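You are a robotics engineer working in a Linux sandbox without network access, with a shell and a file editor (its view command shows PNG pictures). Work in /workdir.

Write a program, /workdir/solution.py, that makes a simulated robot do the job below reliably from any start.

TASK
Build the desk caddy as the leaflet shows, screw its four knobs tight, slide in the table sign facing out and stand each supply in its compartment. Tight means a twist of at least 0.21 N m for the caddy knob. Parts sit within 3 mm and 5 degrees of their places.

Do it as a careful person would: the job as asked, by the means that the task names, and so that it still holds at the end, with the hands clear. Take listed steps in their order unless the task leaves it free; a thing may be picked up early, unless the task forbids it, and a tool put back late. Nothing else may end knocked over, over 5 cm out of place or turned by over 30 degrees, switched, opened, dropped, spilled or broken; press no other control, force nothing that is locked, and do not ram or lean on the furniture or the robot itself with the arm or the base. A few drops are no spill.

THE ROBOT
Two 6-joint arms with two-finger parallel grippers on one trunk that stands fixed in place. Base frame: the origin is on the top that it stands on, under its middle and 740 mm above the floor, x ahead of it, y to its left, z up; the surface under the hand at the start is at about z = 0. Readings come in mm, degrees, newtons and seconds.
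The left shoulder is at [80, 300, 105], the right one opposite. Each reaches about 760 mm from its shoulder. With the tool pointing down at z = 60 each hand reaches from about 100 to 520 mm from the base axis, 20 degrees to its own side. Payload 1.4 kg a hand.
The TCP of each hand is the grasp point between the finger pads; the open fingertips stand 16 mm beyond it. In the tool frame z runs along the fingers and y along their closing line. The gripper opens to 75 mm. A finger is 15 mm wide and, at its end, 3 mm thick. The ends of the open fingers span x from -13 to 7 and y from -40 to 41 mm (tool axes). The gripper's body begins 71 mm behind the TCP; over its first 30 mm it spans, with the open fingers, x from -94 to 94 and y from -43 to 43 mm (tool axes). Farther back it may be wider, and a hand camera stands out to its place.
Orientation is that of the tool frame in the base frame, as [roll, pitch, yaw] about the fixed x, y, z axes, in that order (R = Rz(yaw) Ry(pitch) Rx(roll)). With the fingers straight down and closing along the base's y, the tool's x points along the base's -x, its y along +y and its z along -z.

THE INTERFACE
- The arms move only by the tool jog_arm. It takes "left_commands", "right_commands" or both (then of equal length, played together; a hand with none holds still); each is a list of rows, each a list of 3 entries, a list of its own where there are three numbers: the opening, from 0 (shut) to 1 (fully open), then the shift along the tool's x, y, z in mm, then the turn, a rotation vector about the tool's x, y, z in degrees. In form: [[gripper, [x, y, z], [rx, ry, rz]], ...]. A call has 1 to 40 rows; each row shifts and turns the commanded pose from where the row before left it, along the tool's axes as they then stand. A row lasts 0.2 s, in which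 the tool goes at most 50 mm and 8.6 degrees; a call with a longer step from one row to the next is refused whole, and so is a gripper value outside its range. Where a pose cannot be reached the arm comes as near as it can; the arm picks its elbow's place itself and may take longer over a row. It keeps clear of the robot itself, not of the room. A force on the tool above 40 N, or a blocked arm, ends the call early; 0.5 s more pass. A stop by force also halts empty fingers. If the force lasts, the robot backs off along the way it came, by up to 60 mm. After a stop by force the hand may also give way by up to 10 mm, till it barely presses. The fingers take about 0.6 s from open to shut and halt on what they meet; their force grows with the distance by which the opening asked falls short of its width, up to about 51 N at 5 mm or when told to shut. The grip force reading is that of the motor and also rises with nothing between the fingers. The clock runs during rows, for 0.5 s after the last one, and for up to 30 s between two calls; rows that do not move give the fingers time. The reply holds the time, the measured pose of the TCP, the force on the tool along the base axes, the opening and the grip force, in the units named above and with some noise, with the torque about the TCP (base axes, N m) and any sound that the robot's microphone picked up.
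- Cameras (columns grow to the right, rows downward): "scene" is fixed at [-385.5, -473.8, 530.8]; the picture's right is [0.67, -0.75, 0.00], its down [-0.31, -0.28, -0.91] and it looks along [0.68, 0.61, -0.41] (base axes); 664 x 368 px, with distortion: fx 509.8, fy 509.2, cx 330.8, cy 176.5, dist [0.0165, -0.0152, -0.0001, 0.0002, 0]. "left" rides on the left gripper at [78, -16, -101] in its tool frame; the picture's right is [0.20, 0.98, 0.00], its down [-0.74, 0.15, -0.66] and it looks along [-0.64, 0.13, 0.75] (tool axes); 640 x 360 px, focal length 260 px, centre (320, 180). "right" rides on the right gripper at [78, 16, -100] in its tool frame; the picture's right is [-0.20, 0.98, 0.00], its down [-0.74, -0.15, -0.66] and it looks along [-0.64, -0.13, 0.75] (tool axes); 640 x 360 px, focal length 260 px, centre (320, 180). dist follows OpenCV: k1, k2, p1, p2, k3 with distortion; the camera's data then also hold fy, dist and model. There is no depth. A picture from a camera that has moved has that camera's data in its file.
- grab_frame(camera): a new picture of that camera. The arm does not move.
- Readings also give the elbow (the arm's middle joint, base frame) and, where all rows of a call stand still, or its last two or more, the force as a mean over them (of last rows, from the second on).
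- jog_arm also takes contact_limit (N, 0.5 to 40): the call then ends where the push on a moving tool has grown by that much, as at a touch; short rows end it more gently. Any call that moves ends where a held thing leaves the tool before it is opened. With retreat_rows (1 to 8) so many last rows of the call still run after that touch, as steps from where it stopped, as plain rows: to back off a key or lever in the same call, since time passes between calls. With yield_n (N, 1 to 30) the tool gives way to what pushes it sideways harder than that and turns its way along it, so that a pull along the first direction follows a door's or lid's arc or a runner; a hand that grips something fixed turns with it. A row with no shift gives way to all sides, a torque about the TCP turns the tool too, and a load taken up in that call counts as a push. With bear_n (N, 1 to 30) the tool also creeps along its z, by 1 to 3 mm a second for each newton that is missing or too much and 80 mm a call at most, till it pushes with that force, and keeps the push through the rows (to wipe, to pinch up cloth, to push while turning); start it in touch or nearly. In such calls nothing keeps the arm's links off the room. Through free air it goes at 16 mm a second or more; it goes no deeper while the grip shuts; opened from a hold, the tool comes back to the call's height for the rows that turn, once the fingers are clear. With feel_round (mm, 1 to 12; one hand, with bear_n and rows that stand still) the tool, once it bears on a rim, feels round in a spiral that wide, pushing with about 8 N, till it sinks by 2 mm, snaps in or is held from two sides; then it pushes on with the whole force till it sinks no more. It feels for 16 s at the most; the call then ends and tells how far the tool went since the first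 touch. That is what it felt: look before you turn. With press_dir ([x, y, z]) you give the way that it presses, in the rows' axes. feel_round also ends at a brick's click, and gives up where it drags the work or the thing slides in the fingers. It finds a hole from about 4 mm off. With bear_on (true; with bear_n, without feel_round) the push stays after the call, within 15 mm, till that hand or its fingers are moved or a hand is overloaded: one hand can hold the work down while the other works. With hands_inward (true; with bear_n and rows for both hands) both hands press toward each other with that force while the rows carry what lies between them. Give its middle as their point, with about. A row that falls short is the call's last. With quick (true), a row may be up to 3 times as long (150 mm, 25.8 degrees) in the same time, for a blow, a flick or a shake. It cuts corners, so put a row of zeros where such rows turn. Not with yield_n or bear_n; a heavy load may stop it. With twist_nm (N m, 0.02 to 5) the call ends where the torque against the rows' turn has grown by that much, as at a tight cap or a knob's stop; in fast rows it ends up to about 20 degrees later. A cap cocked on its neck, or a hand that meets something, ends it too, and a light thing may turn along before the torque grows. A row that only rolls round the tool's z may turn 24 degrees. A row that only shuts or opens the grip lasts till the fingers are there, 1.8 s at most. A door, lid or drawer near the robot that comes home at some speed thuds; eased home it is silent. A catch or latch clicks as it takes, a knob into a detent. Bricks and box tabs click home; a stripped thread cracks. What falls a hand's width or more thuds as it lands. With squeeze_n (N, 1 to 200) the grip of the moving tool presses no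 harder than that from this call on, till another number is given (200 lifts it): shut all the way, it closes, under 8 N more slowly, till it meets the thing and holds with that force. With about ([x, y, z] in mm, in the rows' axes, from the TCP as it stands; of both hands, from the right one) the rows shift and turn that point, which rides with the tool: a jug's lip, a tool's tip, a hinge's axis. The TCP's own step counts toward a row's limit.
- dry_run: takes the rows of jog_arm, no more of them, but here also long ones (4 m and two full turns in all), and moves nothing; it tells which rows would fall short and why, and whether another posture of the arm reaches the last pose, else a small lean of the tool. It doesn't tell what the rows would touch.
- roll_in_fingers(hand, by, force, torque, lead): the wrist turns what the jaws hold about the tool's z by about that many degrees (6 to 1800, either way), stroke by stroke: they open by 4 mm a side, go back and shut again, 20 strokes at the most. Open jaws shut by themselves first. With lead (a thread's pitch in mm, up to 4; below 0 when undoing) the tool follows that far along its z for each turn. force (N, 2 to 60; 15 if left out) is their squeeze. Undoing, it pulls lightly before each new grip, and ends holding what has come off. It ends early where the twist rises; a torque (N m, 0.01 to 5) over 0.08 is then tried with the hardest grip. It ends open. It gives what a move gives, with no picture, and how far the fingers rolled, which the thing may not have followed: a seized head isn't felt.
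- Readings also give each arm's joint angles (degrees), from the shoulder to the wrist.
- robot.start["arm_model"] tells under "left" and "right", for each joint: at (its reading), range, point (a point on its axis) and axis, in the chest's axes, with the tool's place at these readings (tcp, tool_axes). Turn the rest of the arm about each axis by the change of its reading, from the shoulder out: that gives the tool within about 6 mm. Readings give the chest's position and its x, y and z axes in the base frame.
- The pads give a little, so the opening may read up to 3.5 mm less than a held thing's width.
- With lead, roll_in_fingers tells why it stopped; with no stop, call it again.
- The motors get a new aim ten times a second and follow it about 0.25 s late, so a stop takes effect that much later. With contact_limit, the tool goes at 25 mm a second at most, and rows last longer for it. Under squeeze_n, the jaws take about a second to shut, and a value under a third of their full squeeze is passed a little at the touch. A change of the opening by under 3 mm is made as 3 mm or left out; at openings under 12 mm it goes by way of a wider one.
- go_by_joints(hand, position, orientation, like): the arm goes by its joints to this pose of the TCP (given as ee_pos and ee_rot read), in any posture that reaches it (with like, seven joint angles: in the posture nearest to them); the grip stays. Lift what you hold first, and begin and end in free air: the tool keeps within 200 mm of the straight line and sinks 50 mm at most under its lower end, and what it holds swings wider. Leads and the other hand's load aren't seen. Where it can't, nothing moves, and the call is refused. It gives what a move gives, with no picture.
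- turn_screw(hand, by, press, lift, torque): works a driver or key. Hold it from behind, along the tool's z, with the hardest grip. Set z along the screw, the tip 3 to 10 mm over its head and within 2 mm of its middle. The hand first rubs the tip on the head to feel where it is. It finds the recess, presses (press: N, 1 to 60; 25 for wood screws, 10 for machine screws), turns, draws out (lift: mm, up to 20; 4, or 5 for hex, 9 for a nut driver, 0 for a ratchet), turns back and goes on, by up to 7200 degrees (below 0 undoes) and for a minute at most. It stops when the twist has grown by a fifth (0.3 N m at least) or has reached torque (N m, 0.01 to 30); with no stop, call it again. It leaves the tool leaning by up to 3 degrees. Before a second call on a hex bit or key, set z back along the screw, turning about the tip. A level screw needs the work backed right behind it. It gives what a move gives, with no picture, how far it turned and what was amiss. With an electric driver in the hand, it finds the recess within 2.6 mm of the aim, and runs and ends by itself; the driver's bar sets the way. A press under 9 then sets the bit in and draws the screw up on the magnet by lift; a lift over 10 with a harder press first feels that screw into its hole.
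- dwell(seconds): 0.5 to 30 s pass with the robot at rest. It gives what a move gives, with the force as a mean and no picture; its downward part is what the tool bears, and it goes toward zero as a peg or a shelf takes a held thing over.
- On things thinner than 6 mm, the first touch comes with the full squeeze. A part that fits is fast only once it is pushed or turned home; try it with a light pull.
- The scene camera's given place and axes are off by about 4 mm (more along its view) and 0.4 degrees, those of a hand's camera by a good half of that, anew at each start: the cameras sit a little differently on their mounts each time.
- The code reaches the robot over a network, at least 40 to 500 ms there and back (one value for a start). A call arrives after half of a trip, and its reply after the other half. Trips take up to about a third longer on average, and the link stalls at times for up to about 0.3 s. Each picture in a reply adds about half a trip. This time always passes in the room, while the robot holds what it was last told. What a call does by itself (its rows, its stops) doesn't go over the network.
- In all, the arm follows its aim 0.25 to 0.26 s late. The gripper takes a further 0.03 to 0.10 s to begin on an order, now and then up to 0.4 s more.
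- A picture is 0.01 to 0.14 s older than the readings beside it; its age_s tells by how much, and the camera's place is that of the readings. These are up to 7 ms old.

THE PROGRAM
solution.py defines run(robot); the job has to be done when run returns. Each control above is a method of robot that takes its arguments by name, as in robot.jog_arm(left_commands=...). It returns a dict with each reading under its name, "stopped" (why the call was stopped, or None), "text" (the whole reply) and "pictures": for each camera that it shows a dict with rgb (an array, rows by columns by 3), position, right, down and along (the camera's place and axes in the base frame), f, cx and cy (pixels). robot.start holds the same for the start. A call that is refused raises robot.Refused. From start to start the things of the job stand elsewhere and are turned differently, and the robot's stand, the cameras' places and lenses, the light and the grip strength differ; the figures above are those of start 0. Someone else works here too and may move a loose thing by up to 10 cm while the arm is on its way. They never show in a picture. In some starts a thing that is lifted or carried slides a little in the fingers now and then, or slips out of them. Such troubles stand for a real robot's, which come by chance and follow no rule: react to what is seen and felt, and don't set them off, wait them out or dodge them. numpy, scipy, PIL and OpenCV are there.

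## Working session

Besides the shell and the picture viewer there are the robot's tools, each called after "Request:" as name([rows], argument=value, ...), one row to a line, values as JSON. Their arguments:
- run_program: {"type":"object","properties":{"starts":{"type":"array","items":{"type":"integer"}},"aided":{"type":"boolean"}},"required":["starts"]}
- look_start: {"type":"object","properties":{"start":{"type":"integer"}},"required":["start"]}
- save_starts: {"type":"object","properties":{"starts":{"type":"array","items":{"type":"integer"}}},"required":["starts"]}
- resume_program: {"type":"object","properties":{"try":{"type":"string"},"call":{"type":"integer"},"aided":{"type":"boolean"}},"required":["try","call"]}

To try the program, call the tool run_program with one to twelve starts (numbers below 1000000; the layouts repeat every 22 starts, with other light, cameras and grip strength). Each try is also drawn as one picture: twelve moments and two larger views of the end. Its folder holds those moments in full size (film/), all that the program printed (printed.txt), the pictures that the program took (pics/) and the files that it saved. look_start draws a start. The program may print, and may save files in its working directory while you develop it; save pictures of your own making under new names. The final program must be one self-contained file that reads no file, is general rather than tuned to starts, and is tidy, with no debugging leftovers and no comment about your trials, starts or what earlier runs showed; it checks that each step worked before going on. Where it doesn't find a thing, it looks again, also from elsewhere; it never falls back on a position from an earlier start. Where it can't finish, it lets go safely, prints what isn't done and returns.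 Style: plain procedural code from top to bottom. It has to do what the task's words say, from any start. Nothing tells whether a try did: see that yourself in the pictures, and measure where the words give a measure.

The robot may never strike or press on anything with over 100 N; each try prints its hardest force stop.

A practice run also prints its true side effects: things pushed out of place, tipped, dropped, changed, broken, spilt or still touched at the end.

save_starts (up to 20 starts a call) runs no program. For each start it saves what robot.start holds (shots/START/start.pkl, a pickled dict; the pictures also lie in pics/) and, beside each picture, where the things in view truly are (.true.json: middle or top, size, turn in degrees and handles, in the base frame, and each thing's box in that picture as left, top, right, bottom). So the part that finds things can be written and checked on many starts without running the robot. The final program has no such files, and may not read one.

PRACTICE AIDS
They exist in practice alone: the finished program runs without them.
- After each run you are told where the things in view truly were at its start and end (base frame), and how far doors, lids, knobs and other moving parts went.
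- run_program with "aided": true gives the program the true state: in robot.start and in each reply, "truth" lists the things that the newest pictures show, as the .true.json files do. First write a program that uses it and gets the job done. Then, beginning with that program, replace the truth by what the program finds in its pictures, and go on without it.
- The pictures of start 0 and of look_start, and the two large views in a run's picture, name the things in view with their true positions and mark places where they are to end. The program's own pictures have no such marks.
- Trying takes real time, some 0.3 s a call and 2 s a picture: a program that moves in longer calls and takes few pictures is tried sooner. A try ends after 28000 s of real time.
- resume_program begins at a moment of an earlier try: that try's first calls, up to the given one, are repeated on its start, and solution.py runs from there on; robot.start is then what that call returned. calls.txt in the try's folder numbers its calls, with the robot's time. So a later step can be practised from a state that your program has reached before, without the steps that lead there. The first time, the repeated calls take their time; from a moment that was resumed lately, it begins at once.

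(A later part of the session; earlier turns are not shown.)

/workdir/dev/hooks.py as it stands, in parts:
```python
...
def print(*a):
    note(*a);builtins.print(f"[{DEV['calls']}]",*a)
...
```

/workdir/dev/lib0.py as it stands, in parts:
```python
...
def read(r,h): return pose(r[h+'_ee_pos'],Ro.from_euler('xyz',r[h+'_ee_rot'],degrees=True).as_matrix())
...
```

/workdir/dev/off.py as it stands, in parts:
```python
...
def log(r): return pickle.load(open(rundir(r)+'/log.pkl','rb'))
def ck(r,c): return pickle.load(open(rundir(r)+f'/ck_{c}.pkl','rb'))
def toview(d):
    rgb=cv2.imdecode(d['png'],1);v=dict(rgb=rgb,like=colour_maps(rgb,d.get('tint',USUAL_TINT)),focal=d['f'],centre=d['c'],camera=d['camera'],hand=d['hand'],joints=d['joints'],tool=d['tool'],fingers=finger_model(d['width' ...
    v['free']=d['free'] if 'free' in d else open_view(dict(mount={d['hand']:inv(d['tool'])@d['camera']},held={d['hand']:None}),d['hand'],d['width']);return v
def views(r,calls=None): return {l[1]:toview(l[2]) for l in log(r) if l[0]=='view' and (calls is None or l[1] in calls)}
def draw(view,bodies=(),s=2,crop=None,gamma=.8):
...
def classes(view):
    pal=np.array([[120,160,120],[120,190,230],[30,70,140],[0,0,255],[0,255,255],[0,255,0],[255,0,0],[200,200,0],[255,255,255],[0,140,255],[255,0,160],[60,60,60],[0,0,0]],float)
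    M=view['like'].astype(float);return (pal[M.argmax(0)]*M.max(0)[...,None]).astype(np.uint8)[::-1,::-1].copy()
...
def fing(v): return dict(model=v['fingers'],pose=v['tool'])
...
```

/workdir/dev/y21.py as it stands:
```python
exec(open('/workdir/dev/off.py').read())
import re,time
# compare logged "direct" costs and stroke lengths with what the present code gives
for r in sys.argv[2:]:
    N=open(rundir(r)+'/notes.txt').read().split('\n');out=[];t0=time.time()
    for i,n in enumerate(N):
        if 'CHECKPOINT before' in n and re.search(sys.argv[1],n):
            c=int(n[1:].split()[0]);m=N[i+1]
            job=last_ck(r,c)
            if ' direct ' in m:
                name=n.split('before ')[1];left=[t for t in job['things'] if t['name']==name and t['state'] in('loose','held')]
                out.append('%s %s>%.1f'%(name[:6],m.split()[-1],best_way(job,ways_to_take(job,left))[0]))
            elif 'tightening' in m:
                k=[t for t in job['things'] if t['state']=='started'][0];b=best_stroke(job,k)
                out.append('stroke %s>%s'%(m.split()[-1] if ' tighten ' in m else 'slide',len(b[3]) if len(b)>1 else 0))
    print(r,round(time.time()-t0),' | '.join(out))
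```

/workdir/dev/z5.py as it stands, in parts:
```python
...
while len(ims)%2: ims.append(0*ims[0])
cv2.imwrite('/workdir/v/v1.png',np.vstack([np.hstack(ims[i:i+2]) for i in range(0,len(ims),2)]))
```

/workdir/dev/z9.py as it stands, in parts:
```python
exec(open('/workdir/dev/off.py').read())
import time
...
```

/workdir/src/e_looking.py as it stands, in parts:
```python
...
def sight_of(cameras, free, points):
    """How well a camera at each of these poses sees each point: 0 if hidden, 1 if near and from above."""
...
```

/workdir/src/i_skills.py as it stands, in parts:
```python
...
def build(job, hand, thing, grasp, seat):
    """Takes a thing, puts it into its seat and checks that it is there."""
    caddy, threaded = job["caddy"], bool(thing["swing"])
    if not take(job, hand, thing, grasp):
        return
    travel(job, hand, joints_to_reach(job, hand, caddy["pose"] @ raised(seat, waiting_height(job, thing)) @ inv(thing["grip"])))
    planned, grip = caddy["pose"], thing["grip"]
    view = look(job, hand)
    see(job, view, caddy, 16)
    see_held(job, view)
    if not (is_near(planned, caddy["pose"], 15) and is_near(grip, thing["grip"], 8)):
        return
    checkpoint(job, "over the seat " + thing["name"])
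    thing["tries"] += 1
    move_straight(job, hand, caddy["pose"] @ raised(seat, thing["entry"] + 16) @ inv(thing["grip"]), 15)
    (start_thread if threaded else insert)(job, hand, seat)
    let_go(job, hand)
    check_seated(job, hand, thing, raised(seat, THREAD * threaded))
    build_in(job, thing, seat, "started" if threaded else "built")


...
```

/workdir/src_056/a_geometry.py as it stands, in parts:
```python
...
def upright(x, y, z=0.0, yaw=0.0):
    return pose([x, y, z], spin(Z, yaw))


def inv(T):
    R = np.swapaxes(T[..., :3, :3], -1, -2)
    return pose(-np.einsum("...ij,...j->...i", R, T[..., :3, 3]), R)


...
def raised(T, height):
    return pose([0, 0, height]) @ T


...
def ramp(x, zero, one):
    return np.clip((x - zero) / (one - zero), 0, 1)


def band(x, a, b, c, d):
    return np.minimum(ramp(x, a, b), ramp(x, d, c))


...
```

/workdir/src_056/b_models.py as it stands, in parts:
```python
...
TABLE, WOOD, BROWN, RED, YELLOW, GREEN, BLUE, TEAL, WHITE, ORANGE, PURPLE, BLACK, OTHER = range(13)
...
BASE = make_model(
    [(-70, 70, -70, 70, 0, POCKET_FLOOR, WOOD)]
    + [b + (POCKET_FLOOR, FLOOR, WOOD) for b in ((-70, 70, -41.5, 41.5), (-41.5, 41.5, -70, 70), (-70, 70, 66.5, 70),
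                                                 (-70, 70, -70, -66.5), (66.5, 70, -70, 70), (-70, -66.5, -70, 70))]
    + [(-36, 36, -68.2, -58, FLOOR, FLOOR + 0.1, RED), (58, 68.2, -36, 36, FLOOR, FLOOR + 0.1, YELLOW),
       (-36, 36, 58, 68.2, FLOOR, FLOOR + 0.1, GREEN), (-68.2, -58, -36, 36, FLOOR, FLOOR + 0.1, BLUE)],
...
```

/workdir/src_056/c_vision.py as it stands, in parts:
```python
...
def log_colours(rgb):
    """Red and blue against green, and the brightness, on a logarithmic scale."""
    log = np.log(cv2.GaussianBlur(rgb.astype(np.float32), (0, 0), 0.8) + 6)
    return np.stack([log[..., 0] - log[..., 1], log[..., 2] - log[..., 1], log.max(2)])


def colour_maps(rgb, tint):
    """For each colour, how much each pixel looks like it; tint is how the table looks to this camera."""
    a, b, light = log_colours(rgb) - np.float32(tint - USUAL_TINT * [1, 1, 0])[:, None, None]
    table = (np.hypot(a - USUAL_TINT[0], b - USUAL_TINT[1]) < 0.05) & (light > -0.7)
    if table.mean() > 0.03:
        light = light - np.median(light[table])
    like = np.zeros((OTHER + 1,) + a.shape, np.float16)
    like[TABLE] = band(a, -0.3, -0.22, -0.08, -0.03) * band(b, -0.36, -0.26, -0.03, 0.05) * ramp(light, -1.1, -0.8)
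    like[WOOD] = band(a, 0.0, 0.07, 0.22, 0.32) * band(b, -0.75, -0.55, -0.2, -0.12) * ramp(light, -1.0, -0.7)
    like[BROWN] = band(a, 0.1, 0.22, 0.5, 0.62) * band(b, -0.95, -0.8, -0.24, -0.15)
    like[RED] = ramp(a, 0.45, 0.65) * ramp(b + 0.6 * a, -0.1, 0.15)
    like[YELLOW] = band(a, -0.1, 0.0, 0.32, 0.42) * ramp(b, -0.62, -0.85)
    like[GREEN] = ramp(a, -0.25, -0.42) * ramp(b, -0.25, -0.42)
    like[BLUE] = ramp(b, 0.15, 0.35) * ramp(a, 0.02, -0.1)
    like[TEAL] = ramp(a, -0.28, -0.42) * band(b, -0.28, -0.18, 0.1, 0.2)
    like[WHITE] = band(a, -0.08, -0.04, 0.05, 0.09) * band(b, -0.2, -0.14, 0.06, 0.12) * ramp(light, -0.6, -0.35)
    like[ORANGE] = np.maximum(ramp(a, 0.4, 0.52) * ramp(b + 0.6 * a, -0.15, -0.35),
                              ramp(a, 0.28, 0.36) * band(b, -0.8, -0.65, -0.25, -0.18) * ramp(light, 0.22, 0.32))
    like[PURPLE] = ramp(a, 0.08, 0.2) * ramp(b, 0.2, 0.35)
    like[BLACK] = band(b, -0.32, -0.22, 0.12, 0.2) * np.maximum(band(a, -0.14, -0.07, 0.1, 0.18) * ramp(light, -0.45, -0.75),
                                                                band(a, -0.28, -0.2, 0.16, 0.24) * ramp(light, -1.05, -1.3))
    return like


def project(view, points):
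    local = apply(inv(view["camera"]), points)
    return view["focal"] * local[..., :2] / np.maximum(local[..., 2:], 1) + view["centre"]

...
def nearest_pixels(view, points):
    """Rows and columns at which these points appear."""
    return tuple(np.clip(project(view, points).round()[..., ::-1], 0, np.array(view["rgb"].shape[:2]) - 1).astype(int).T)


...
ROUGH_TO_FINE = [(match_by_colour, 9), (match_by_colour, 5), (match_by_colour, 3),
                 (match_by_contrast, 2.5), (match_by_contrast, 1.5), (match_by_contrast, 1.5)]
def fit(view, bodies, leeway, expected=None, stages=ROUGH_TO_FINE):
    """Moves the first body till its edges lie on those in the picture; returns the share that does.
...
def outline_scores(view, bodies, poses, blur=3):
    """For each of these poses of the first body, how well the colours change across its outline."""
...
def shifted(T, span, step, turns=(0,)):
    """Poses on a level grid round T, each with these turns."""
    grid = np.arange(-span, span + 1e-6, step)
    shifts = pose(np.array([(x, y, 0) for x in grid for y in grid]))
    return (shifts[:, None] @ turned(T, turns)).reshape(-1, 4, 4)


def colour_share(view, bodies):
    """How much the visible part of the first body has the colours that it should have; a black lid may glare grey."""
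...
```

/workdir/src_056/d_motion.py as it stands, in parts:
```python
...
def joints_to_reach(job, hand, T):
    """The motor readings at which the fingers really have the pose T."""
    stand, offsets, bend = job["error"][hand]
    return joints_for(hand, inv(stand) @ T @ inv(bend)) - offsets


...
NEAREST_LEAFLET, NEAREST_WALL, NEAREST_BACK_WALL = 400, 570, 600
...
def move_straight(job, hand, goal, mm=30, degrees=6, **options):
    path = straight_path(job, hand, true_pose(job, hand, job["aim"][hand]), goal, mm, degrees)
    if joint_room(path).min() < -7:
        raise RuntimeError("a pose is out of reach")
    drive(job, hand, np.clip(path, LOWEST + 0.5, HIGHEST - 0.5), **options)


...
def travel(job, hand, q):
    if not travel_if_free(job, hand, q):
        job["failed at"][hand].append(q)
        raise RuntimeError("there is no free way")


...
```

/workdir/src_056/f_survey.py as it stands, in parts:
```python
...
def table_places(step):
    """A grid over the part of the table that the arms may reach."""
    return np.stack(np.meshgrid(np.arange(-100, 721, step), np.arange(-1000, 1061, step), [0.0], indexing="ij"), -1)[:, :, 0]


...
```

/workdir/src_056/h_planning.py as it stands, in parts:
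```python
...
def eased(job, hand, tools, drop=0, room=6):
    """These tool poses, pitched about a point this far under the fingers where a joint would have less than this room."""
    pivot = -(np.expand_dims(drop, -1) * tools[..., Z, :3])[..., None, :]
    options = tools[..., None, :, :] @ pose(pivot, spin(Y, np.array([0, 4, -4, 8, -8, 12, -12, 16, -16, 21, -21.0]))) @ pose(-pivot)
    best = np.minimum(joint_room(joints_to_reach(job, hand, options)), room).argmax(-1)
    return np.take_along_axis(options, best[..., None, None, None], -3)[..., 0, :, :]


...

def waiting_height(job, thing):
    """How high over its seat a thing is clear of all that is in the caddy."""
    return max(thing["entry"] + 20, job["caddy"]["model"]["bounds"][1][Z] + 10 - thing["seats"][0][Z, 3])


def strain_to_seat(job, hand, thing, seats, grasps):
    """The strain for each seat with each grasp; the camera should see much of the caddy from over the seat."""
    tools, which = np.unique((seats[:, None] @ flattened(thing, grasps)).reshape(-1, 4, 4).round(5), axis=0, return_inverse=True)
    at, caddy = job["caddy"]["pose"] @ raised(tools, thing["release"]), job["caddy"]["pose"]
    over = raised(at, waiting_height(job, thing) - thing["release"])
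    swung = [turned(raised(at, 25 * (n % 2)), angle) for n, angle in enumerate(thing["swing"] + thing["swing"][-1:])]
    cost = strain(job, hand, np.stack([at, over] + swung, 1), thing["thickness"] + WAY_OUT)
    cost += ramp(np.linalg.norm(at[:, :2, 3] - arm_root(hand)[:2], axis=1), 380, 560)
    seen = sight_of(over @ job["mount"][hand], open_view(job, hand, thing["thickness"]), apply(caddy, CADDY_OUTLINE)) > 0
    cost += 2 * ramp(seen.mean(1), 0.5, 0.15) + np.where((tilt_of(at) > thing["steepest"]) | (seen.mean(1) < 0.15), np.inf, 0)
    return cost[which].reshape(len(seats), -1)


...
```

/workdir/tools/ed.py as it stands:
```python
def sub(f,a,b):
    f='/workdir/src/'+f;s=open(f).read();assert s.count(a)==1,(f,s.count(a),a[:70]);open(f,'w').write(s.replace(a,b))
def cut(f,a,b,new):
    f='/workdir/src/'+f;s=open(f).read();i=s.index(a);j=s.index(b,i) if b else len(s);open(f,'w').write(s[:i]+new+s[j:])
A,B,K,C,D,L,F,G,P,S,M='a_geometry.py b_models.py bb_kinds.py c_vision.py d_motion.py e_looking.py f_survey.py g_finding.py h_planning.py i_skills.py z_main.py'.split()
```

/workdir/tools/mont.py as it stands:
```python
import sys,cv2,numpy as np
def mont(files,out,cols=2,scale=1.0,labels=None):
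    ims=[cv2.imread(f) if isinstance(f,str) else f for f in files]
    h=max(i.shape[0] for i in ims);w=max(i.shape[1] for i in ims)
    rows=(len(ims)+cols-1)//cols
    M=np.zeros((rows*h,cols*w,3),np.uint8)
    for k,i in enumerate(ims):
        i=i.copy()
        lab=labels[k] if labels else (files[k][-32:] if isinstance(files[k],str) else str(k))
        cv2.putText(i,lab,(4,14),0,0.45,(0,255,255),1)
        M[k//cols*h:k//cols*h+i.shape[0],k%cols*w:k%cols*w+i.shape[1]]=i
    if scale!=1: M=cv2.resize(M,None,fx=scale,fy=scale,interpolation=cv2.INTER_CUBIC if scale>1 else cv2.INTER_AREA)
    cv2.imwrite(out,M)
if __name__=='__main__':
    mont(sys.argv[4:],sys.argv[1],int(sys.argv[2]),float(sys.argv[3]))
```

```bash
cd /workdir && cat > dev/z11.py <<'E'
exec(open('/workdir/dev/off.py').read())
r=sys.argv[1];L=log(r);V={l[1]:l[2] for l in L if l[0]=='view' and l[1]<112}
print(ck(r,521)['tint'])
ims=[]
for c,d in V.items():
    if d['hand']=='right' and c<72 or c==111:
        v=toview(d);im=draw(v,s=.6);cv2.putText(im,str(c),(5,20),0,.6,(255,255,255),2);ims.append(im)
        places = table_places(20).reshape(-1, 3);places = places[(places[:, X] < NEAREST_LEAFLET) & (np.abs(places[:, Y]) < NEAREST_WALL)]
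        f=log_colours(v["rgb"])[:, *nearest_pixels(v, places[sight_of(v["camera"], v["free"], places) > 0.1])]
        if f.shape[1]: print(c,d['hand'],f.shape[1],np.median(f,1),d.get('tint'))
while len(ims)%4: ims.append(0*ims[0])
cv2.imwrite('/workdir/v/v1.png',np.vstack([np.hstack(ims[i:i+4]) for i in range(0,len(ims),4)]))
E
python3 dev/z11.py 056_start482; grep -n "def colour_share" -A22 src/c_vision.py
```

```text
{'left': array([-0.16, -0.07,  5.19], dtype=float32), 'right': array([-0.13, -0.07,  5.51], dtype=float32)}
9 right 64 [-0.13 -0.06  5.47] [-0.13 -0.11  5.05]
43 right 433 [-0.08 -0.05  5.52] [-0.13 -0.11  5.05]
46 right 571 [-0.13 -0.06  5.45] [-0.13 -0.11  5.05]
49 right 362 [-0.1  -0.06  5.44] [-0.13 -0.11  5.05]
52 right 669 [-0.09 -0.06  5.39] [-0.13 -0.11  5.05]
55 right 162 [-0.13 -0.06  5.53] [-0.13 -0.11  5.05]
58 right 187 [-0.13 -0.06  5.52] [-0.13 -0.11  5.05]
61 right 446 [-0.08 -0.07  5.5 ] [-0.13 -0.11  5.05]
64 right 451 [-0.13 -0.07  5.42] [-0.13 -0.11  5.05]
67 right 381 [-0.13 -0.08  5.45] [-0.13 -0.07  5.51]
70 right 353 [-0.12 -0.07  5.5 ] [-0.13 -0.07  5.51]
111 left 462 [-0.16 -0.07  5.21] [-0.16 -0.07  5.19]
214:def colour_share(view, bodies):
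215-    """How much the visible part of the first body has the colours that it should have; a black lid may glare grey."""
216-    pixels = np.clip(project(view, apply(bodies[0]["pose"], bodies[0]["model"]["points"])), 0, 2 * view["centre"])
217-    (u0, v0), (u1, v1) = pixels.min(0), pixels.max(0)
218-    grid = np.stack(np.meshgrid(np.linspace(u0, u1, 30), np.linspace(v0, v1, 30)), -1).reshape(-1, 2)
219-    grid = grid[inside(view, grid)]
220-    _, who, colour = cast(bodies, view["camera"][:3, 3], rays(view, grid))
221-    mine = (who == 0) & (colour != OTHER)
222-    columns, rows = grid[mine].round().astype(int).T
223-    glare = 0.6 * view["like"][WHITE, rows, columns] * (colour[mine] == BLACK) * is_round(bodies[0])
224-    return np.maximum(view["like"][colour[mine], rows, columns], glare).sum(dtype=float) / max(mine.sum(), 20)
225-
226-
227-def colour_match(view, bodies, share):
228-    """The colour share; any round lid may glare, so one whose outline fits very well passes without its colour."""
229-    return max(colour_share(view, bodies), 0.5 * ramp(share, 0.6, 0.85) * is_round(bodies[0]))
230-
231-
```

View /workdir/v/v1.png

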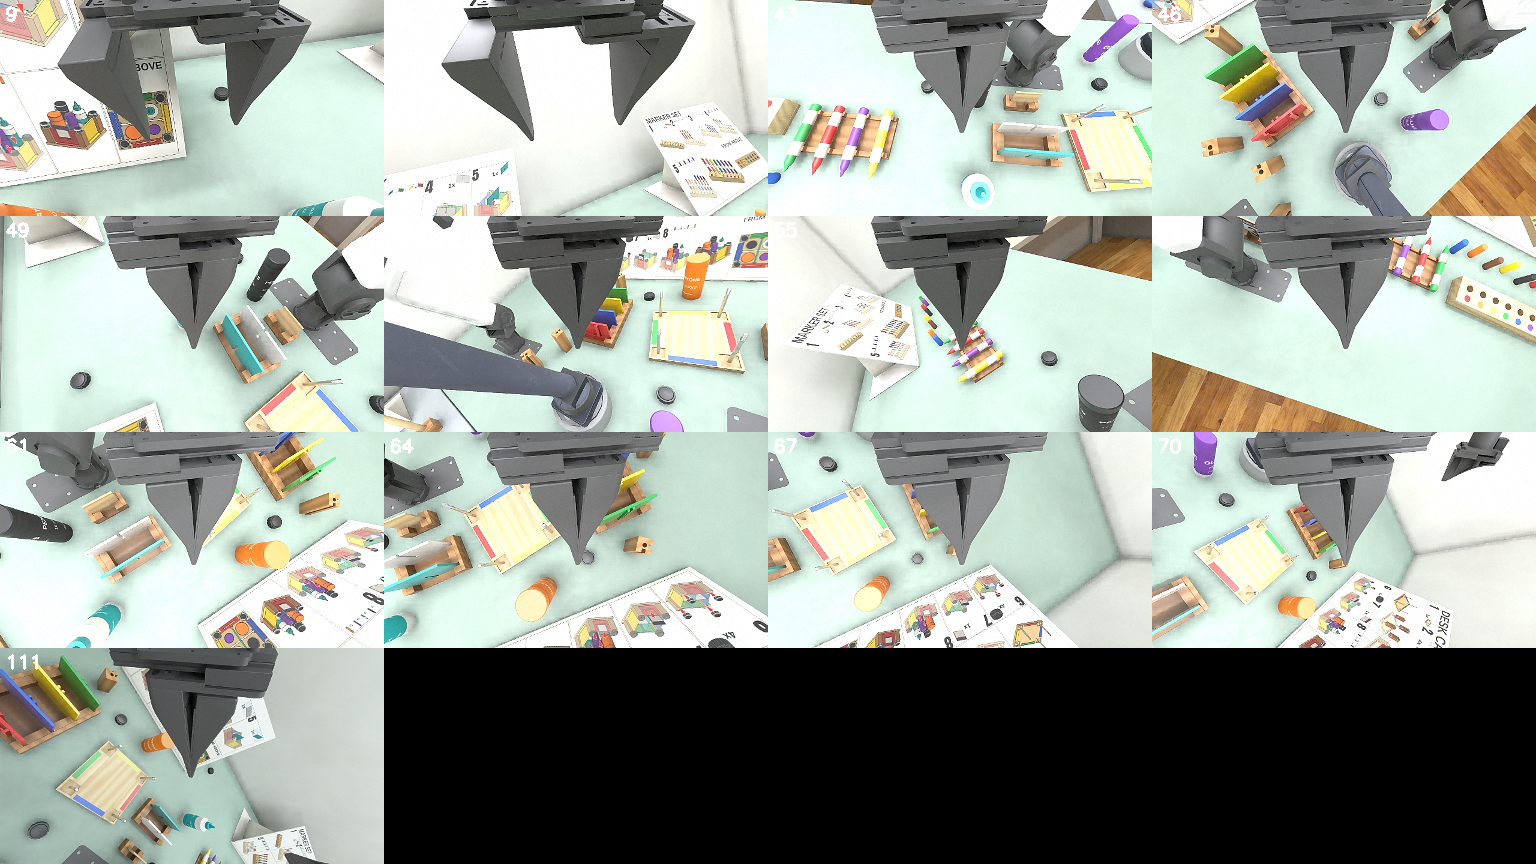

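```bash
cd /workdir && cat > dev/z12.py <<'E'
exec(open('/workdir/dev/off.py').read())
import os
T=[]
for d in sorted(glob.glob('runs/0[45]*')):
    f=sorted(glob.glob(d+'/ck_*.pkl'))
    if f:
        j=pickle.load(open(f[0],'rb'))
        for h,t in j.get('tint',{}).items(): T.append((round(float(t[2]),2),d[5:],h,np.round(t[:2],2).tolist(),j['hands']))
T.sort();print(len(T));[print(t) for t in T[:3]+T[-10:]]
r='056_start482';V={l[1]:l[2] for l in log(r) if l[0]=='view'};ims=[]
for c in (43,46,49,67):
    d=dict(V[c],tint=V[67]['tint']);v=toview(d);ims.append(np.hstack([draw(v,s=1,gamma=1),classes(v)]))
cv2.imwrite('v/v1.png',np.vstack(ims))
E
python3 dev/z12.py
```

```text
126
(4.85, '040_start283', 'left', [-0.07999999821186066, -0.12999999523162842], ['left', 'right'])
(4.89, '044_start313', 'left', [-0.03999999910593033, -0.1599999964237213], ['left', 'right'])
(4.91, '055_start436', 'right', [-0.09000000357627869, -0.12999999523162842], ['left', 'right'])
(5.21, '050_start389', 'right', [-0.1899999976158142, -0.07999999821186066], ['left', 'right'])
(5.22, '051_start399', 'left', [-0.07000000029802322, -0.12999999523162842], ['left', 'right'])
(5.23, '049_start354', 'right', [-0.14000000059604645, -0.09000000357627869], ['left', 'right'])
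(5.23, '055_start434', 'right', [-0.07999999821186066, -0.12999999523162842], ['left', 'right'])
(5.25, '051_start405', 'left', [-0.10999999940395355, -0.11999999731779099], ['left', 'right'])
(5.26, '045_start336', 'left', [-0.12999999523162842, -0.10999999940395355], ['left', 'right'])
(5.28, '050_start392', 'right', [-0.12999999523162842, -0.05999999865889549], ['left', 'right'])
(5.29, '045_start331', 'right', [-0.12999999523162842, -0.14000000059604645], ['left', 'right'])
(5.29, '050_start390', 'left', [-0.10999999940395355, -0.11999999731779099], ['left', 'right'])
(5.51, '056_start482', 'right', [-0.12999999523162842, -0.07000000029802322], ['left'])
```

View /workdir/v/v1.png

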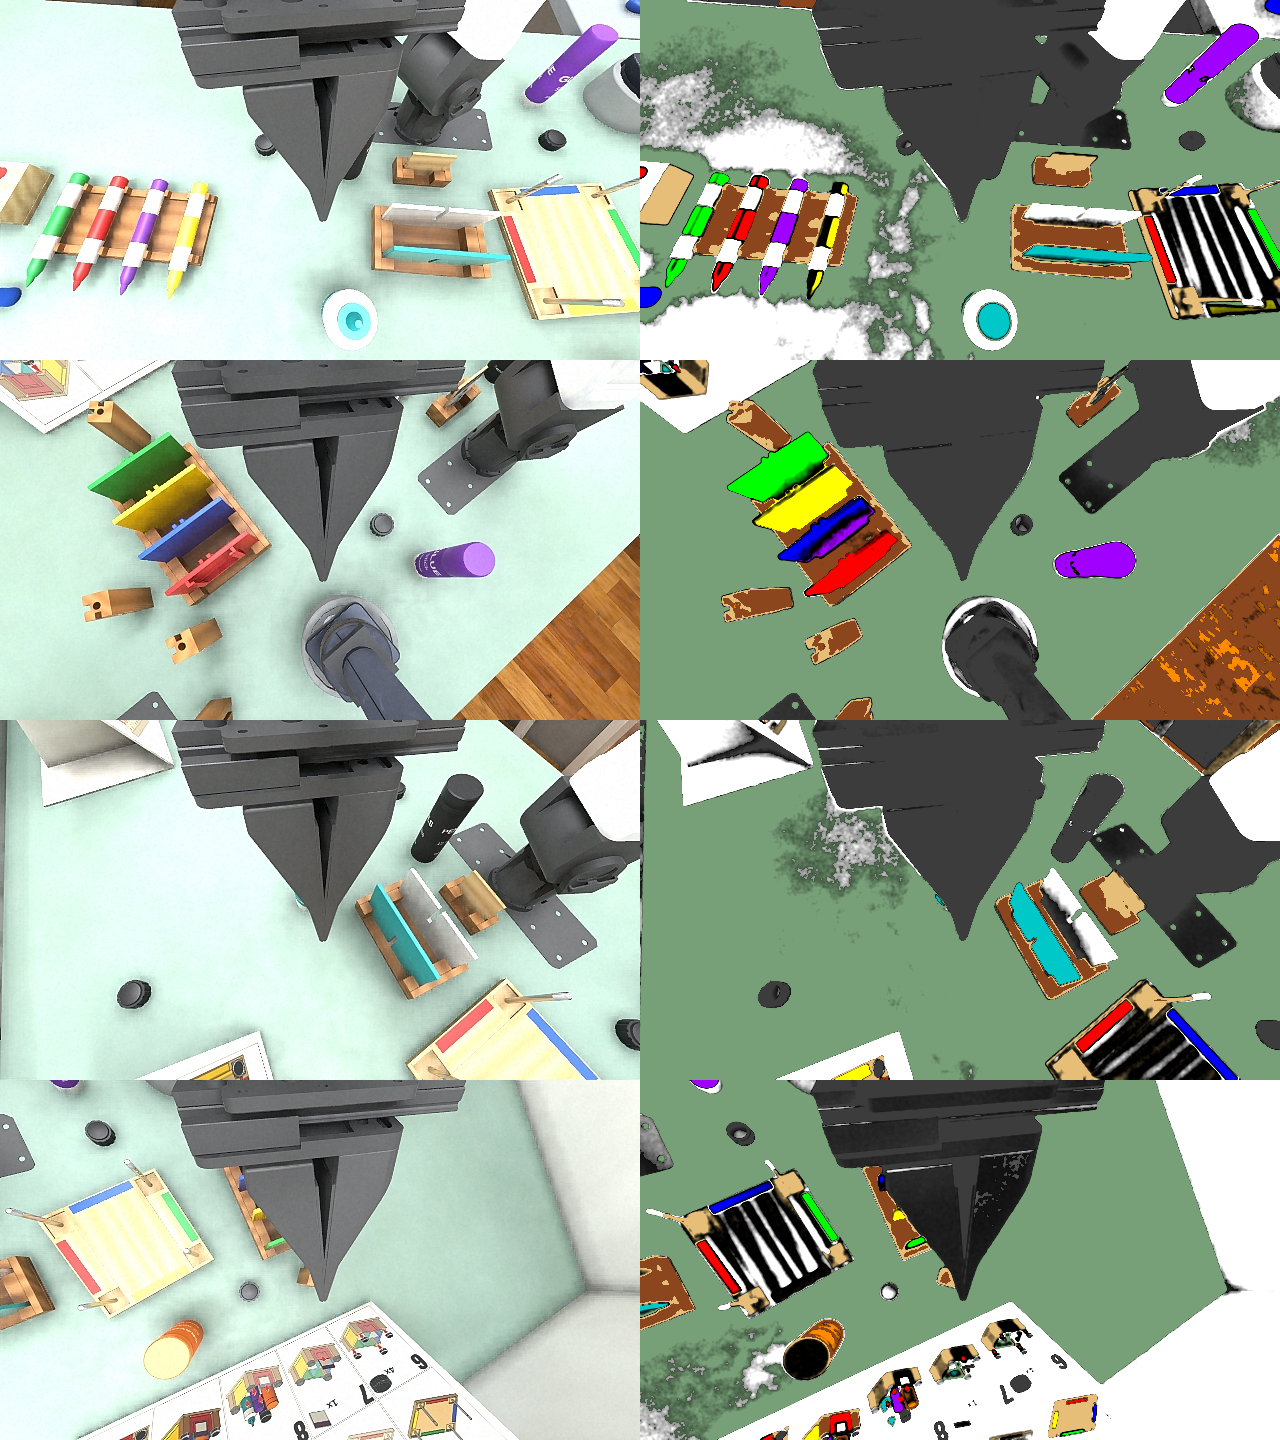

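```bash
cd /workdir && python3 - <<'E'
exec(open('/workdir/tools/ed.py').read())
sub(C,'''    """For each colour, how much each pixel looks like it; tint is how the table looks to this camera."""
''','''    """For each colour, how much each pixel looks like it; tint is how the table looks to this camera.

    A burnt-out pixel looks paler than it is and counts for each colour that it may have.
    """
''')
sub(C,'''ramp(light, -1.05, -1.3))
    return like
''','''ramp(light, -1.05, -1.3))
    burnt = ramp(rgb.astype(np.float32), 244, 252)
    like[TABLE] = np.maximum(like[TABLE], burnt[..., 1] * band(a, -0.22, -0.15, -0.04, -0.015) * band(b, -0.26, -0.18, 0, 0.05))
    for colour, share, palest in ((WOOD, 0.8, -0.1), (BROWN, 0.6, -0.2), (ORANGE, 0.6, -0.25), (YELLOW, 0.6, -0.45)):
        like[colour] = np.maximum(like[colour], share * burnt[..., 0] * ramp(b, palest, palest - 0.07))
    return like
''')
E
python3 dev/z12.py | tail -1; cat > dev/z13.py <<'E'
exec(open('/workdir/dev/off.py').read())
r='056_start482';job=ck(r,521);V=views(r,range(64,108))
for c,v in V.items():
    if v['hand']!='right': continue
    v['like']=colour_maps(v['rgb'],job['tint']['right']);job['caddy'].update(model=BASE,pose=upright(216,-143,0,9));print(c,end=' ')
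    seen = dict(job["caddy"]);bodies = [seen, fing(v)]
    for reach, step, turns, blur in ((72, 6, range(-12, 13, 4), 5), (9, 3, (-3, 0, 3), 3)):
        poses = shifted(seen["pose"], reach, step, turns);seen["pose"] = poses[outline_scores(v, bodies, poses, blur).argmax()]
    share = fit(v, bodies, [30, 30, 20, 5, 5, 10], stages=[(match_by_colour, 14)] * 2 + ROUGH_TO_FINE);print(round(share,2),round(colour_share(v,bodies),2),seen['pose'][:3,3])
E
python3 dev/z13.py
```

```text
(5.51, '056_start482', 'right', [-0.12999999523162842, -0.07000000029802322], ['left'])
64 0.56 0.7 [ 217.12 -141.47  -16.96]
67 0.93 0.65 [ 214.38 -129.89    2.41]
70 0.84 0.58 [ 216.64 -132.13    8.18]
73 0.88 0.75 [ 218.01 -135.15    6.44]
76 0.85 0.75 [ 219.05 -137.59    3.75]
79 0.86 0.76 [ 216.79 -135.45    7.23]
82 0.87 0.78 [ 218.21 -136.07    7.62]
85 0.91 0.7 [ 218.57 -137.72    4.79]
88 0.9 0.78 [ 218.   -140.73    4.35]
91 0.91 0.71 [ 215.17 -142.74    1.35]
94 0.42 0.49 [ 227.   -135.93   -7.73]
97 0.91 0.43 [ 217.8  -133.95    7.04]
100 0.91 0.59 [ 214.68 -131.3     4.53]
103 0.65 0.68 [ 220.45 -144.1   -35.44]
106 0.62 0.66 [ 216.03 -146.46  -39.23]
```

View /workdir/v/v1.png

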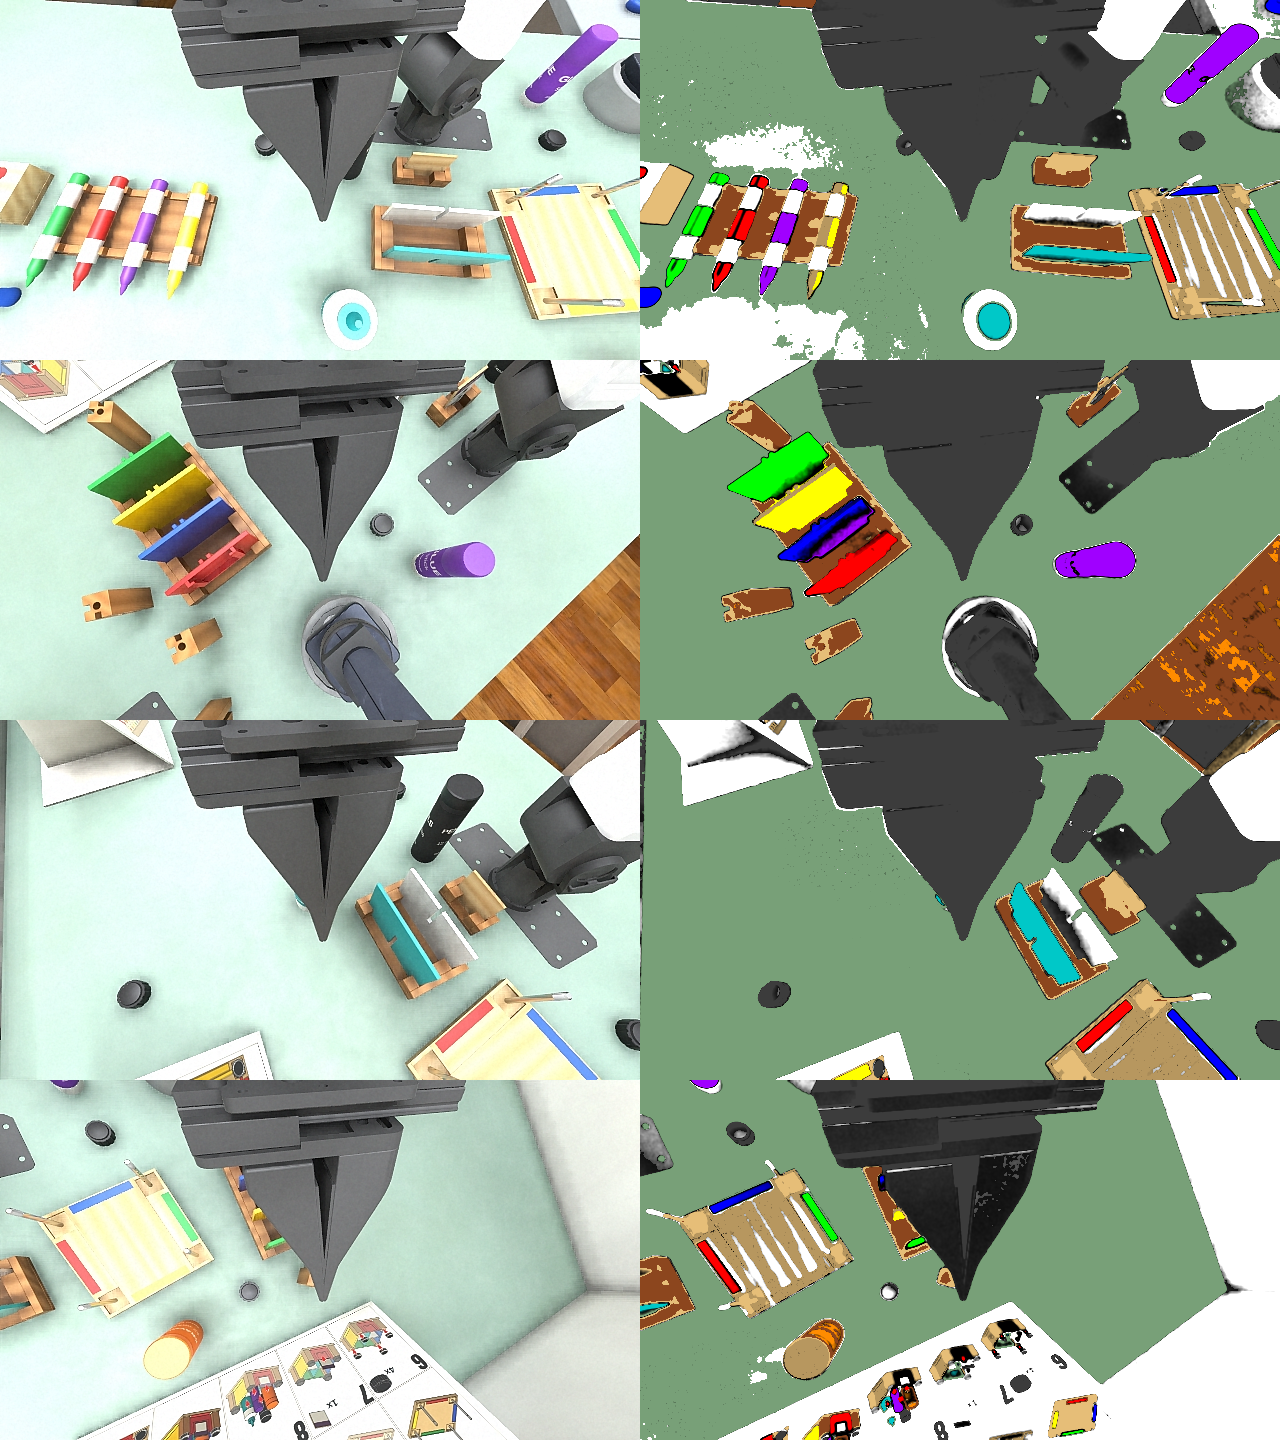

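```bash
cd /workdir && grep -n "waiting_height" src/*.py && python3 - <<'E'
exec(open('/workdir/tools/ed.py').read())
cut(P,'def waiting_height(job, thing):','def strain_to_seat','''def waiting_poses(job, hand, thing, seated):
    """Tool poses over those with a thing in its seat: one where it is clear of the caddy's contents and may lean, one near the rim."""
    floor = thing["seats"][0][Z, 3]
    height = max(thing["entry"] + 20, job["caddy"]["model"]["bounds"][1][Z] + 10 - floor)
    return eased(job, hand, raised(seated, height), seated[..., Z, 3] - floor), raised(seated, thing["entry"] + 16)


''')
sub(P,'''    over = raised(at, waiting_height(job, thing) - thing["release"])
''','''    over, near = waiting_poses(job, hand, thing, caddy @ tools)
''')
sub(P,'np.stack([at, over] + swung, 1)','np.stack([at, over, near] + swung, 1)')
sub(S,'''    travel(job, hand, joints_to_reach(job, hand, caddy["pose"] @ raised(seat, waiting_height(job, thing)) @ inv(thing["grip"])))
    planned, grip = caddy["pose"], thing["grip"]
''','''    planned, grip = caddy["pose"], thing["grip"]
    travel(job, hand, joints_to_reach(job, hand, waiting_poses(job, hand, thing, planned @ seat @ inv(grip))[0]))
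''')
sub(S,'''    move_straight(job, hand, caddy["pose"] @ raised(seat, thing["entry"] + 16) @ inv(thing["grip"]), 15)
''','''    move_straight(job, hand, waiting_poses(job, hand, thing, caddy["pose"] @ seat @ inv(thing["grip"]))[1], 15)
''')
E
python3 dev/z9.py pencil 056_start463:1388 056_start463:1404 | grep -v "^   "; timeout 500 python3 dev/y21.py "crayon|stick|pencil|bottle" 056_start4{63,65,67,74,78,80} 055_start4{36,19} 2>&1 | cut -c1-260; sed -n 175,390p src/d_motion.py
```

```text
src/h_planning.py:75:def waiting_height(job, thing):
src/h_planning.py:84:    over = raised(at, waiting_height(job, thing) - thing["release"])
src/i_skills.py:286:    travel(job, hand, joints_to_reach(job, hand, caddy["pose"] @ raised(seat, waiting_height(job, thing)) @ inv(thing["grip"])))
--- 056_start463:1388 [ 161.39 -121.55] 179.72621590107215 ['left', 'right'] 0 [ 465.32 -373.43    0.  ]
left take 0 inf
left seat 0 inf both inf
right take 71 0.43614761345378494
right seat 0 inf both inf
--- 056_start463:1404 [ 156.22 -127.73] 158.04776477463648 ['left', 'right'] 0 [ 465.32 -373.43    0.  ]
left take 0 inf
left seat 24 3.09955210268401 both inf
right take 71 0.43614761345378494
right seat 0 inf both inf
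056_start463 1 glue b inf>inf | glue b 2.08>2.1 | glue b 3.77>3.1 | crayon inf>inf | crayon 3.25>3.2 | glue s inf>inf | glue s 3.7>3.7 | pencil inf>inf | pencil inf>inf | pencil inf>inf | pencil inf>inf | pencil inf>inf | pencil inf>inf | pencil inf>inf | penc
056_start465 1 glue b 2.71>2.7 | crayon inf>4.6 | crayon 3.99>3.6 | glue s inf>inf | glue s inf>inf | glue s 4.24>2.8 | glue s inf>inf | glue s 4.73>4.2 | pencil inf>inf | pencil inf>inf | pencil 4.33>2.9
056_start467 1 glue b 1.42>1.4 | crayon 5.79>3.9 | crayon 2.44>1.6 | glue s 2.77>1.8 | pencil inf>3.9 | pencil 5.45>3.7
056_start474 0 glue b 1.71>1.7 | glue b 2.84>2.8 | crayon 2.79>1.8 | glue s 4.25>3.2 | pencil 3.28>3.3
056_start478 1 glue b 1.4>1.4 | crayon 3.03>2.1 | glue s inf>3.9 | glue s 4.01>2.7 | pencil 5.0>3.1
056_start480 0 glue b 1.93>1.9 | crayon 4.89>3.7 | glue s inf>4.0 | glue s 6.59>5.3 | pencil 3.86>3.0
055_start436 0 glue b 1.48>1.5 | crayon 4.63>3.2 | crayon inf>inf | crayon inf>inf | crayon 5.23>4.4 | glue s inf>3.7 | glue s 4.39>3.8 | pencil 3.54>2.7
055_start419 0 glue b 5.54>4.9 | crayon 6.0>3.3 | glue s inf>inf | glue s inf>inf | glue s 3.78>3.1 | pencil 3.85>3.1

def motor_path(job, hand, path, haste=1):
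    """What the motors are told so that the joints follow this path: each is kept ahead by its friction."""
    aim, lead = job["aim"][hand], job["lead"][hand]
    sent = [aim + lead]
    for q in path:
        aim, lead = q, np.clip(lead + 10 * (q - aim), -friction_at(q), friction_at(q))
        sent.extend(joint_path(hand, sent[-1], aim + lead, 49 * haste, 8.4 * haste))
    return sent, aim, lead


def drive(job, hand, path, rest=1, **options):
    """Leads the arm through these joint angles and lets it come to rest.

    Returns whether a twist that was asked for ended the move; any other stop is a mishap.
    """
    sent, aim, lead = motor_path(job, hand, path, 3 if "quick" in options else 1)
    rows = rows_through(job, hand, sent + sent[-1:] * rest)
    for first in range(0, len(rows), 40):
        job["reading"] = job["robot"].jog_arm(**{hand + "_commands": rows[first:first + 40]}, **options)
        stop = job["reading"]["stopped"] or "out of reach" in job["reading"]["text"] and "a pose is out of reach"
        if stop:
            job["aim"][hand], job["lead"][hand], job["aim known"][hand] = motor_joints(job, hand), np.zeros(6), False
            if "twist_nm" in options and ("twist" in stop or "torque" in stop):
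                return True
            raise RuntimeError(stop.split(";")[0])
    job["aim"][hand], job["lead"][hand] = aim, lead
    return False


def renew_aim(job, hand):
    """Tells the motors outright where to be: at the start and after a stop their aim is known only roughly."""
    q = np.clip(job["aim"][hand], LOWEST, HIGHEST)
    T = tool_at(hand, q)
    job["reading"] = job["robot"].go_by_joints(hand=hand, position=T[:3, 3].tolist(), like=np.insert(q, 2, 0).tolist(),
                                               orientation=Rotation.from_matrix(T[:3, :3]).as_euler("xyz", degrees=True).tolist())
    job["aim"][hand], job["lead"][hand], job["aim known"][hand] = q, np.zeros(6), True


def would_follow(job, hand, path):
    """Asks the robot whether the arm would follow this path, without meeting the robot itself."""
    sent = np.array(motor_path(job, hand, path)[0])
    postures = sent[np.linspace(0, len(sent) - 1, min(len(sent), 41)).round().astype(int)]
    return "fall short" not in job["robot"].dry_run(**{hand + "_commands": rows_through(job, hand, postures)})["text"]


def joint_path(hand, start, end, mm=42, degrees=7.5):
    """Joint angles from start to end, in even steps no longer than given."""
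    fine = tool_at(hand, np.linspace(start, end, 13))
    steps = offset(fine[:-1], fine[1:]) * 12
    count = max(np.linalg.norm(steps[:, :3], axis=1).max() / mm, np.linalg.norm(steps[:, 3:], axis=1).max() / degrees)
    return np.linspace(start, end, int(count) + 2)[1:]


def straight_path(job, hand, start, end, mm=30, degrees=6):
    """Motor angles that lead the fingers straight from one real pose to another."""
    step = offset(start, end)
    count = int(max(np.linalg.norm(step[:3]) / mm, np.linalg.norm(step[3:]) / degrees)) + 1
    return joints_to_reach(job, hand, between(start, end, count))


def move_straight(job, hand, goal, mm=30, degrees=6, **options):
    path = straight_path(job, hand, true_pose(job, hand, job["aim"][hand]), goal, mm, degrees)
    if joint_room(path).min() < -7:
        raise RuntimeError("a pose is out of reach")
    drive(job, hand, np.clip(path, LOWEST + 0.5, HIGHEST - 0.5), **options)


def lifted(hand, q, height, inward):
    """A posture with the wrist higher and nearer to the arm's root; the hand tilts outward as far as it has to."""
    T = tool_at(hand, q)
    wrist = apply(T, WRIST_IN_TOOL)
    out = (wrist - arm_root(hand)) * [1, 1, 0]
    reach = np.linalg.norm(out)
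    goal = wrist + [0, 0, height] - out / reach * min(inward, reach - 170)
    for tilt in range(0, 70, 5):
        R = Rotation.from_rotvec(np.cross(out / reach, [0, 0, 1]) * tilt, degrees=True).as_matrix() @ T[:3, :3]
        higher = joints_for(hand, pose(goal - R @ WRIST_IN_TOOL, R))
        if joint_room(higher) > min(3.0, joint_room(q)):
            return higher
    return q


def path_through(hand, stops, *steps):
    return np.vstack([joint_path(hand, a, b, *steps) for a, b in zip(stops, stops[1:])])


def risk_of(job, hand, stops):
    """How much room the way through these postures lacks: 0 if it is wide and high, under 1 if it is wide.

    From BLOCKED on it may not be taken. Near its ends no more room is asked for than the ends have.
    """
    fine = np.vstack([stops[0], path_through(hand, stops, 15, 5)])
    places, width = tool_at(hand, fine)[:, :3, 3], max(job["opening"][hand], job["reading"][hand + "_gripper_width"])
    from_ends = np.linalg.norm(places[:, None] - places[[0, -1]], axis=2)
    gaps, heights = clearance(job, hand, fine, width, job["held"][hand])

    def lack(room, wanted, less, growth):
        return np.maximum(np.minimum(wanted, (room[[0, -1]] - less + growth * from_ends).min(1)) - room, 0)

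    missing, narrow = lack(gaps, 6, 2, 0.1) + lack(heights, job["floor"], 4, 0.4), lack(gaps, 22, 2, 0.1)
    return (missing.any() * BLOCKED + 4 * (missing.max() + missing.mean()) + narrow.any() + narrow.max() + narrow.mean()
            + lack(heights, OVER_EVERYTHING, 4, 0.4).any() / 2)


def eased_way(job, hand, stops):
    """The risk and the stops of a way with more room, found by shifting those between its ends by chance."""
    stops = np.array([stops[0]] + [(a * (2 - k) + b * k) / 2 for a, b in zip(stops, stops[1:]) for k in (1, 2)])
    risk = risk_of(job, hand, stops)
    for spread in [4, 9, 20] * 45:
        first, last = np.sort(job["random"].integers(1, len(stops) - 1, 2))
        other_stops, shift = stops.copy(), job["random"].normal(0, spread, 6) * (job["random"].random(6) < 0.5)
        other_stops[first:last + 1] = np.clip(stops[first:last + 1] + shift, LOWEST + 3, HIGHEST - 3)
        other_risk = risk_of(job, hand, other_stops)
        if other_risk < risk:
            risk, stops = other_risk, other_stops
        if risk < 1:
            break
    return risk, stops


def free_ways(job, hand, start, end):
    """Stops for ways between two postures that keep clear of everything, those with the most room first."""
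    ways = []
    for height, inward in ((0, 0), (40, 0), (80, 0), (130, 0), (80, 100), (180, 60), (130, 200), (40, -70), (130, -70), (220, 300)):
        stops = [start, lifted(hand, start, height, inward), lifted(hand, end, height, inward), end] if height else [start, end]
        ways.append((risk_of(job, hand, stops), stops))
        if ways[-1][0] == 0:
            yield stops
    ways.sort(key=lambda way: way[0])
    yield from [stops for risk, stops in ways if 0 < risk < 1]
    for risk, stops in (eased_way(job, hand, stops) for risk, stops in [way for way in ways if way[0] >= 1][:3]):
        note("eased way", risk)
        if risk < BLOCKED:
            yield stops


def travel_if_free(job, hand, q):
    """Takes the arm through free air to this posture, with the other one parked; tells whether there was a way."""
    if not job["aim known"][hand]:
        renew_aim(job, hand)
    for stops in free_ways(job, hand, job["aim"][hand], q):
        path = path_through(hand, stops)
        if job["at work"] == other(hand):
            park(job, other(hand))
        if would_follow(job, hand, path):
            job["at work"] = hand
            drive(job, hand, path)
            return True
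    return False


def travel(job, hand, q):
    if not travel_if_free(job, hand, q):
        job["failed at"][hand].append(q)
        raise RuntimeError("there is no free way")


def set_opening(job, hand, width, **options):
    job["opening"][hand] = width
    drive(job, hand, [], **options)


def park(job, hand):
    travel(job, hand, PARKED)
    job["at work"] = None


def usual_lag(lags):
    return np.mean([lag for lag, _ in lags[-4:]], 0)


def approach(job, hand, goal, lags, back):
    """Backs off and comes to the goal with every joint under way in the direction that it will keep.

    The joints then end with much the same lag behind the aim each time; lags collects it.
    """
    q = joints_to_reach(job, hand, goal)
    run_up = joints_to_reach(job, hand, pose(back) @ goal) - q
    sense = lags[0][1] if lags else np.where(run_up < 0, -1, 1)
    q = q + (usual_lag(lags) if lags else 0)
    aways = q + sense * np.maximum(np.outer([1, 0.6, 0.3], np.abs(run_up)), 0.7)
    away = aways[np.minimum(joint_room(aways), 0).argmax()]
    if not min(joint_room(q), joint_room(away)) > -1:
        raise RuntimeError("a pose is out of reach")
    drive(job, hand, np.vstack([joint_path(hand, job["aim"][hand], away, 25, 5), [away], joint_path(hand, away, q, 3, 0.8)]))
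    lags.append((job["aim"][hand] - motor_joints(job, hand), sense))
    note("lag", lags[-1][0] * -sense, (true_pose(job, hand, q) - true_pose(job, hand))[:3, 3])
    if np.linalg.norm((true_pose(job, hand, q) - true_pose(job, hand))[:3, 3]) > 14:
        raise RuntimeError("something is in the hand's way")


def settle(job, hand, goal, allowed):
    """Corrects the aim a little till the fingers are this near to the goal; tells whether they came near."""
    for _ in range(5):
        miss = np.abs(offset(goal, true_pose(job, hand)))
        note("settle", offset(goal, true_pose(job, hand)))
        if (miss < allowed).all() or held_up(job, hand) > 7 or not is_near(goal, true_pose(job, hand, job["aim"][hand]), 14):
            break
        move = joints_to_reach(job, hand, goal) - motor_joints(job, hand)
        drive(job, hand, joint_path(hand, job["aim"][hand], job["aim"][hand] + move * (np.abs(move) > 0.08), 4, 3))
    return (np.abs(offset(goal, true_pose(job, hand))) < 2 * np.array(allowed)).all()


def carry_on(job, hand, shift, mm=8, **options):
    """Moves the aim straight on by this shift in the room's axes."""
    start = true_pose(job, hand, job["aim"][hand])
    move_straight(job, hand, pose(shift) @ start, mm, **options)
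```

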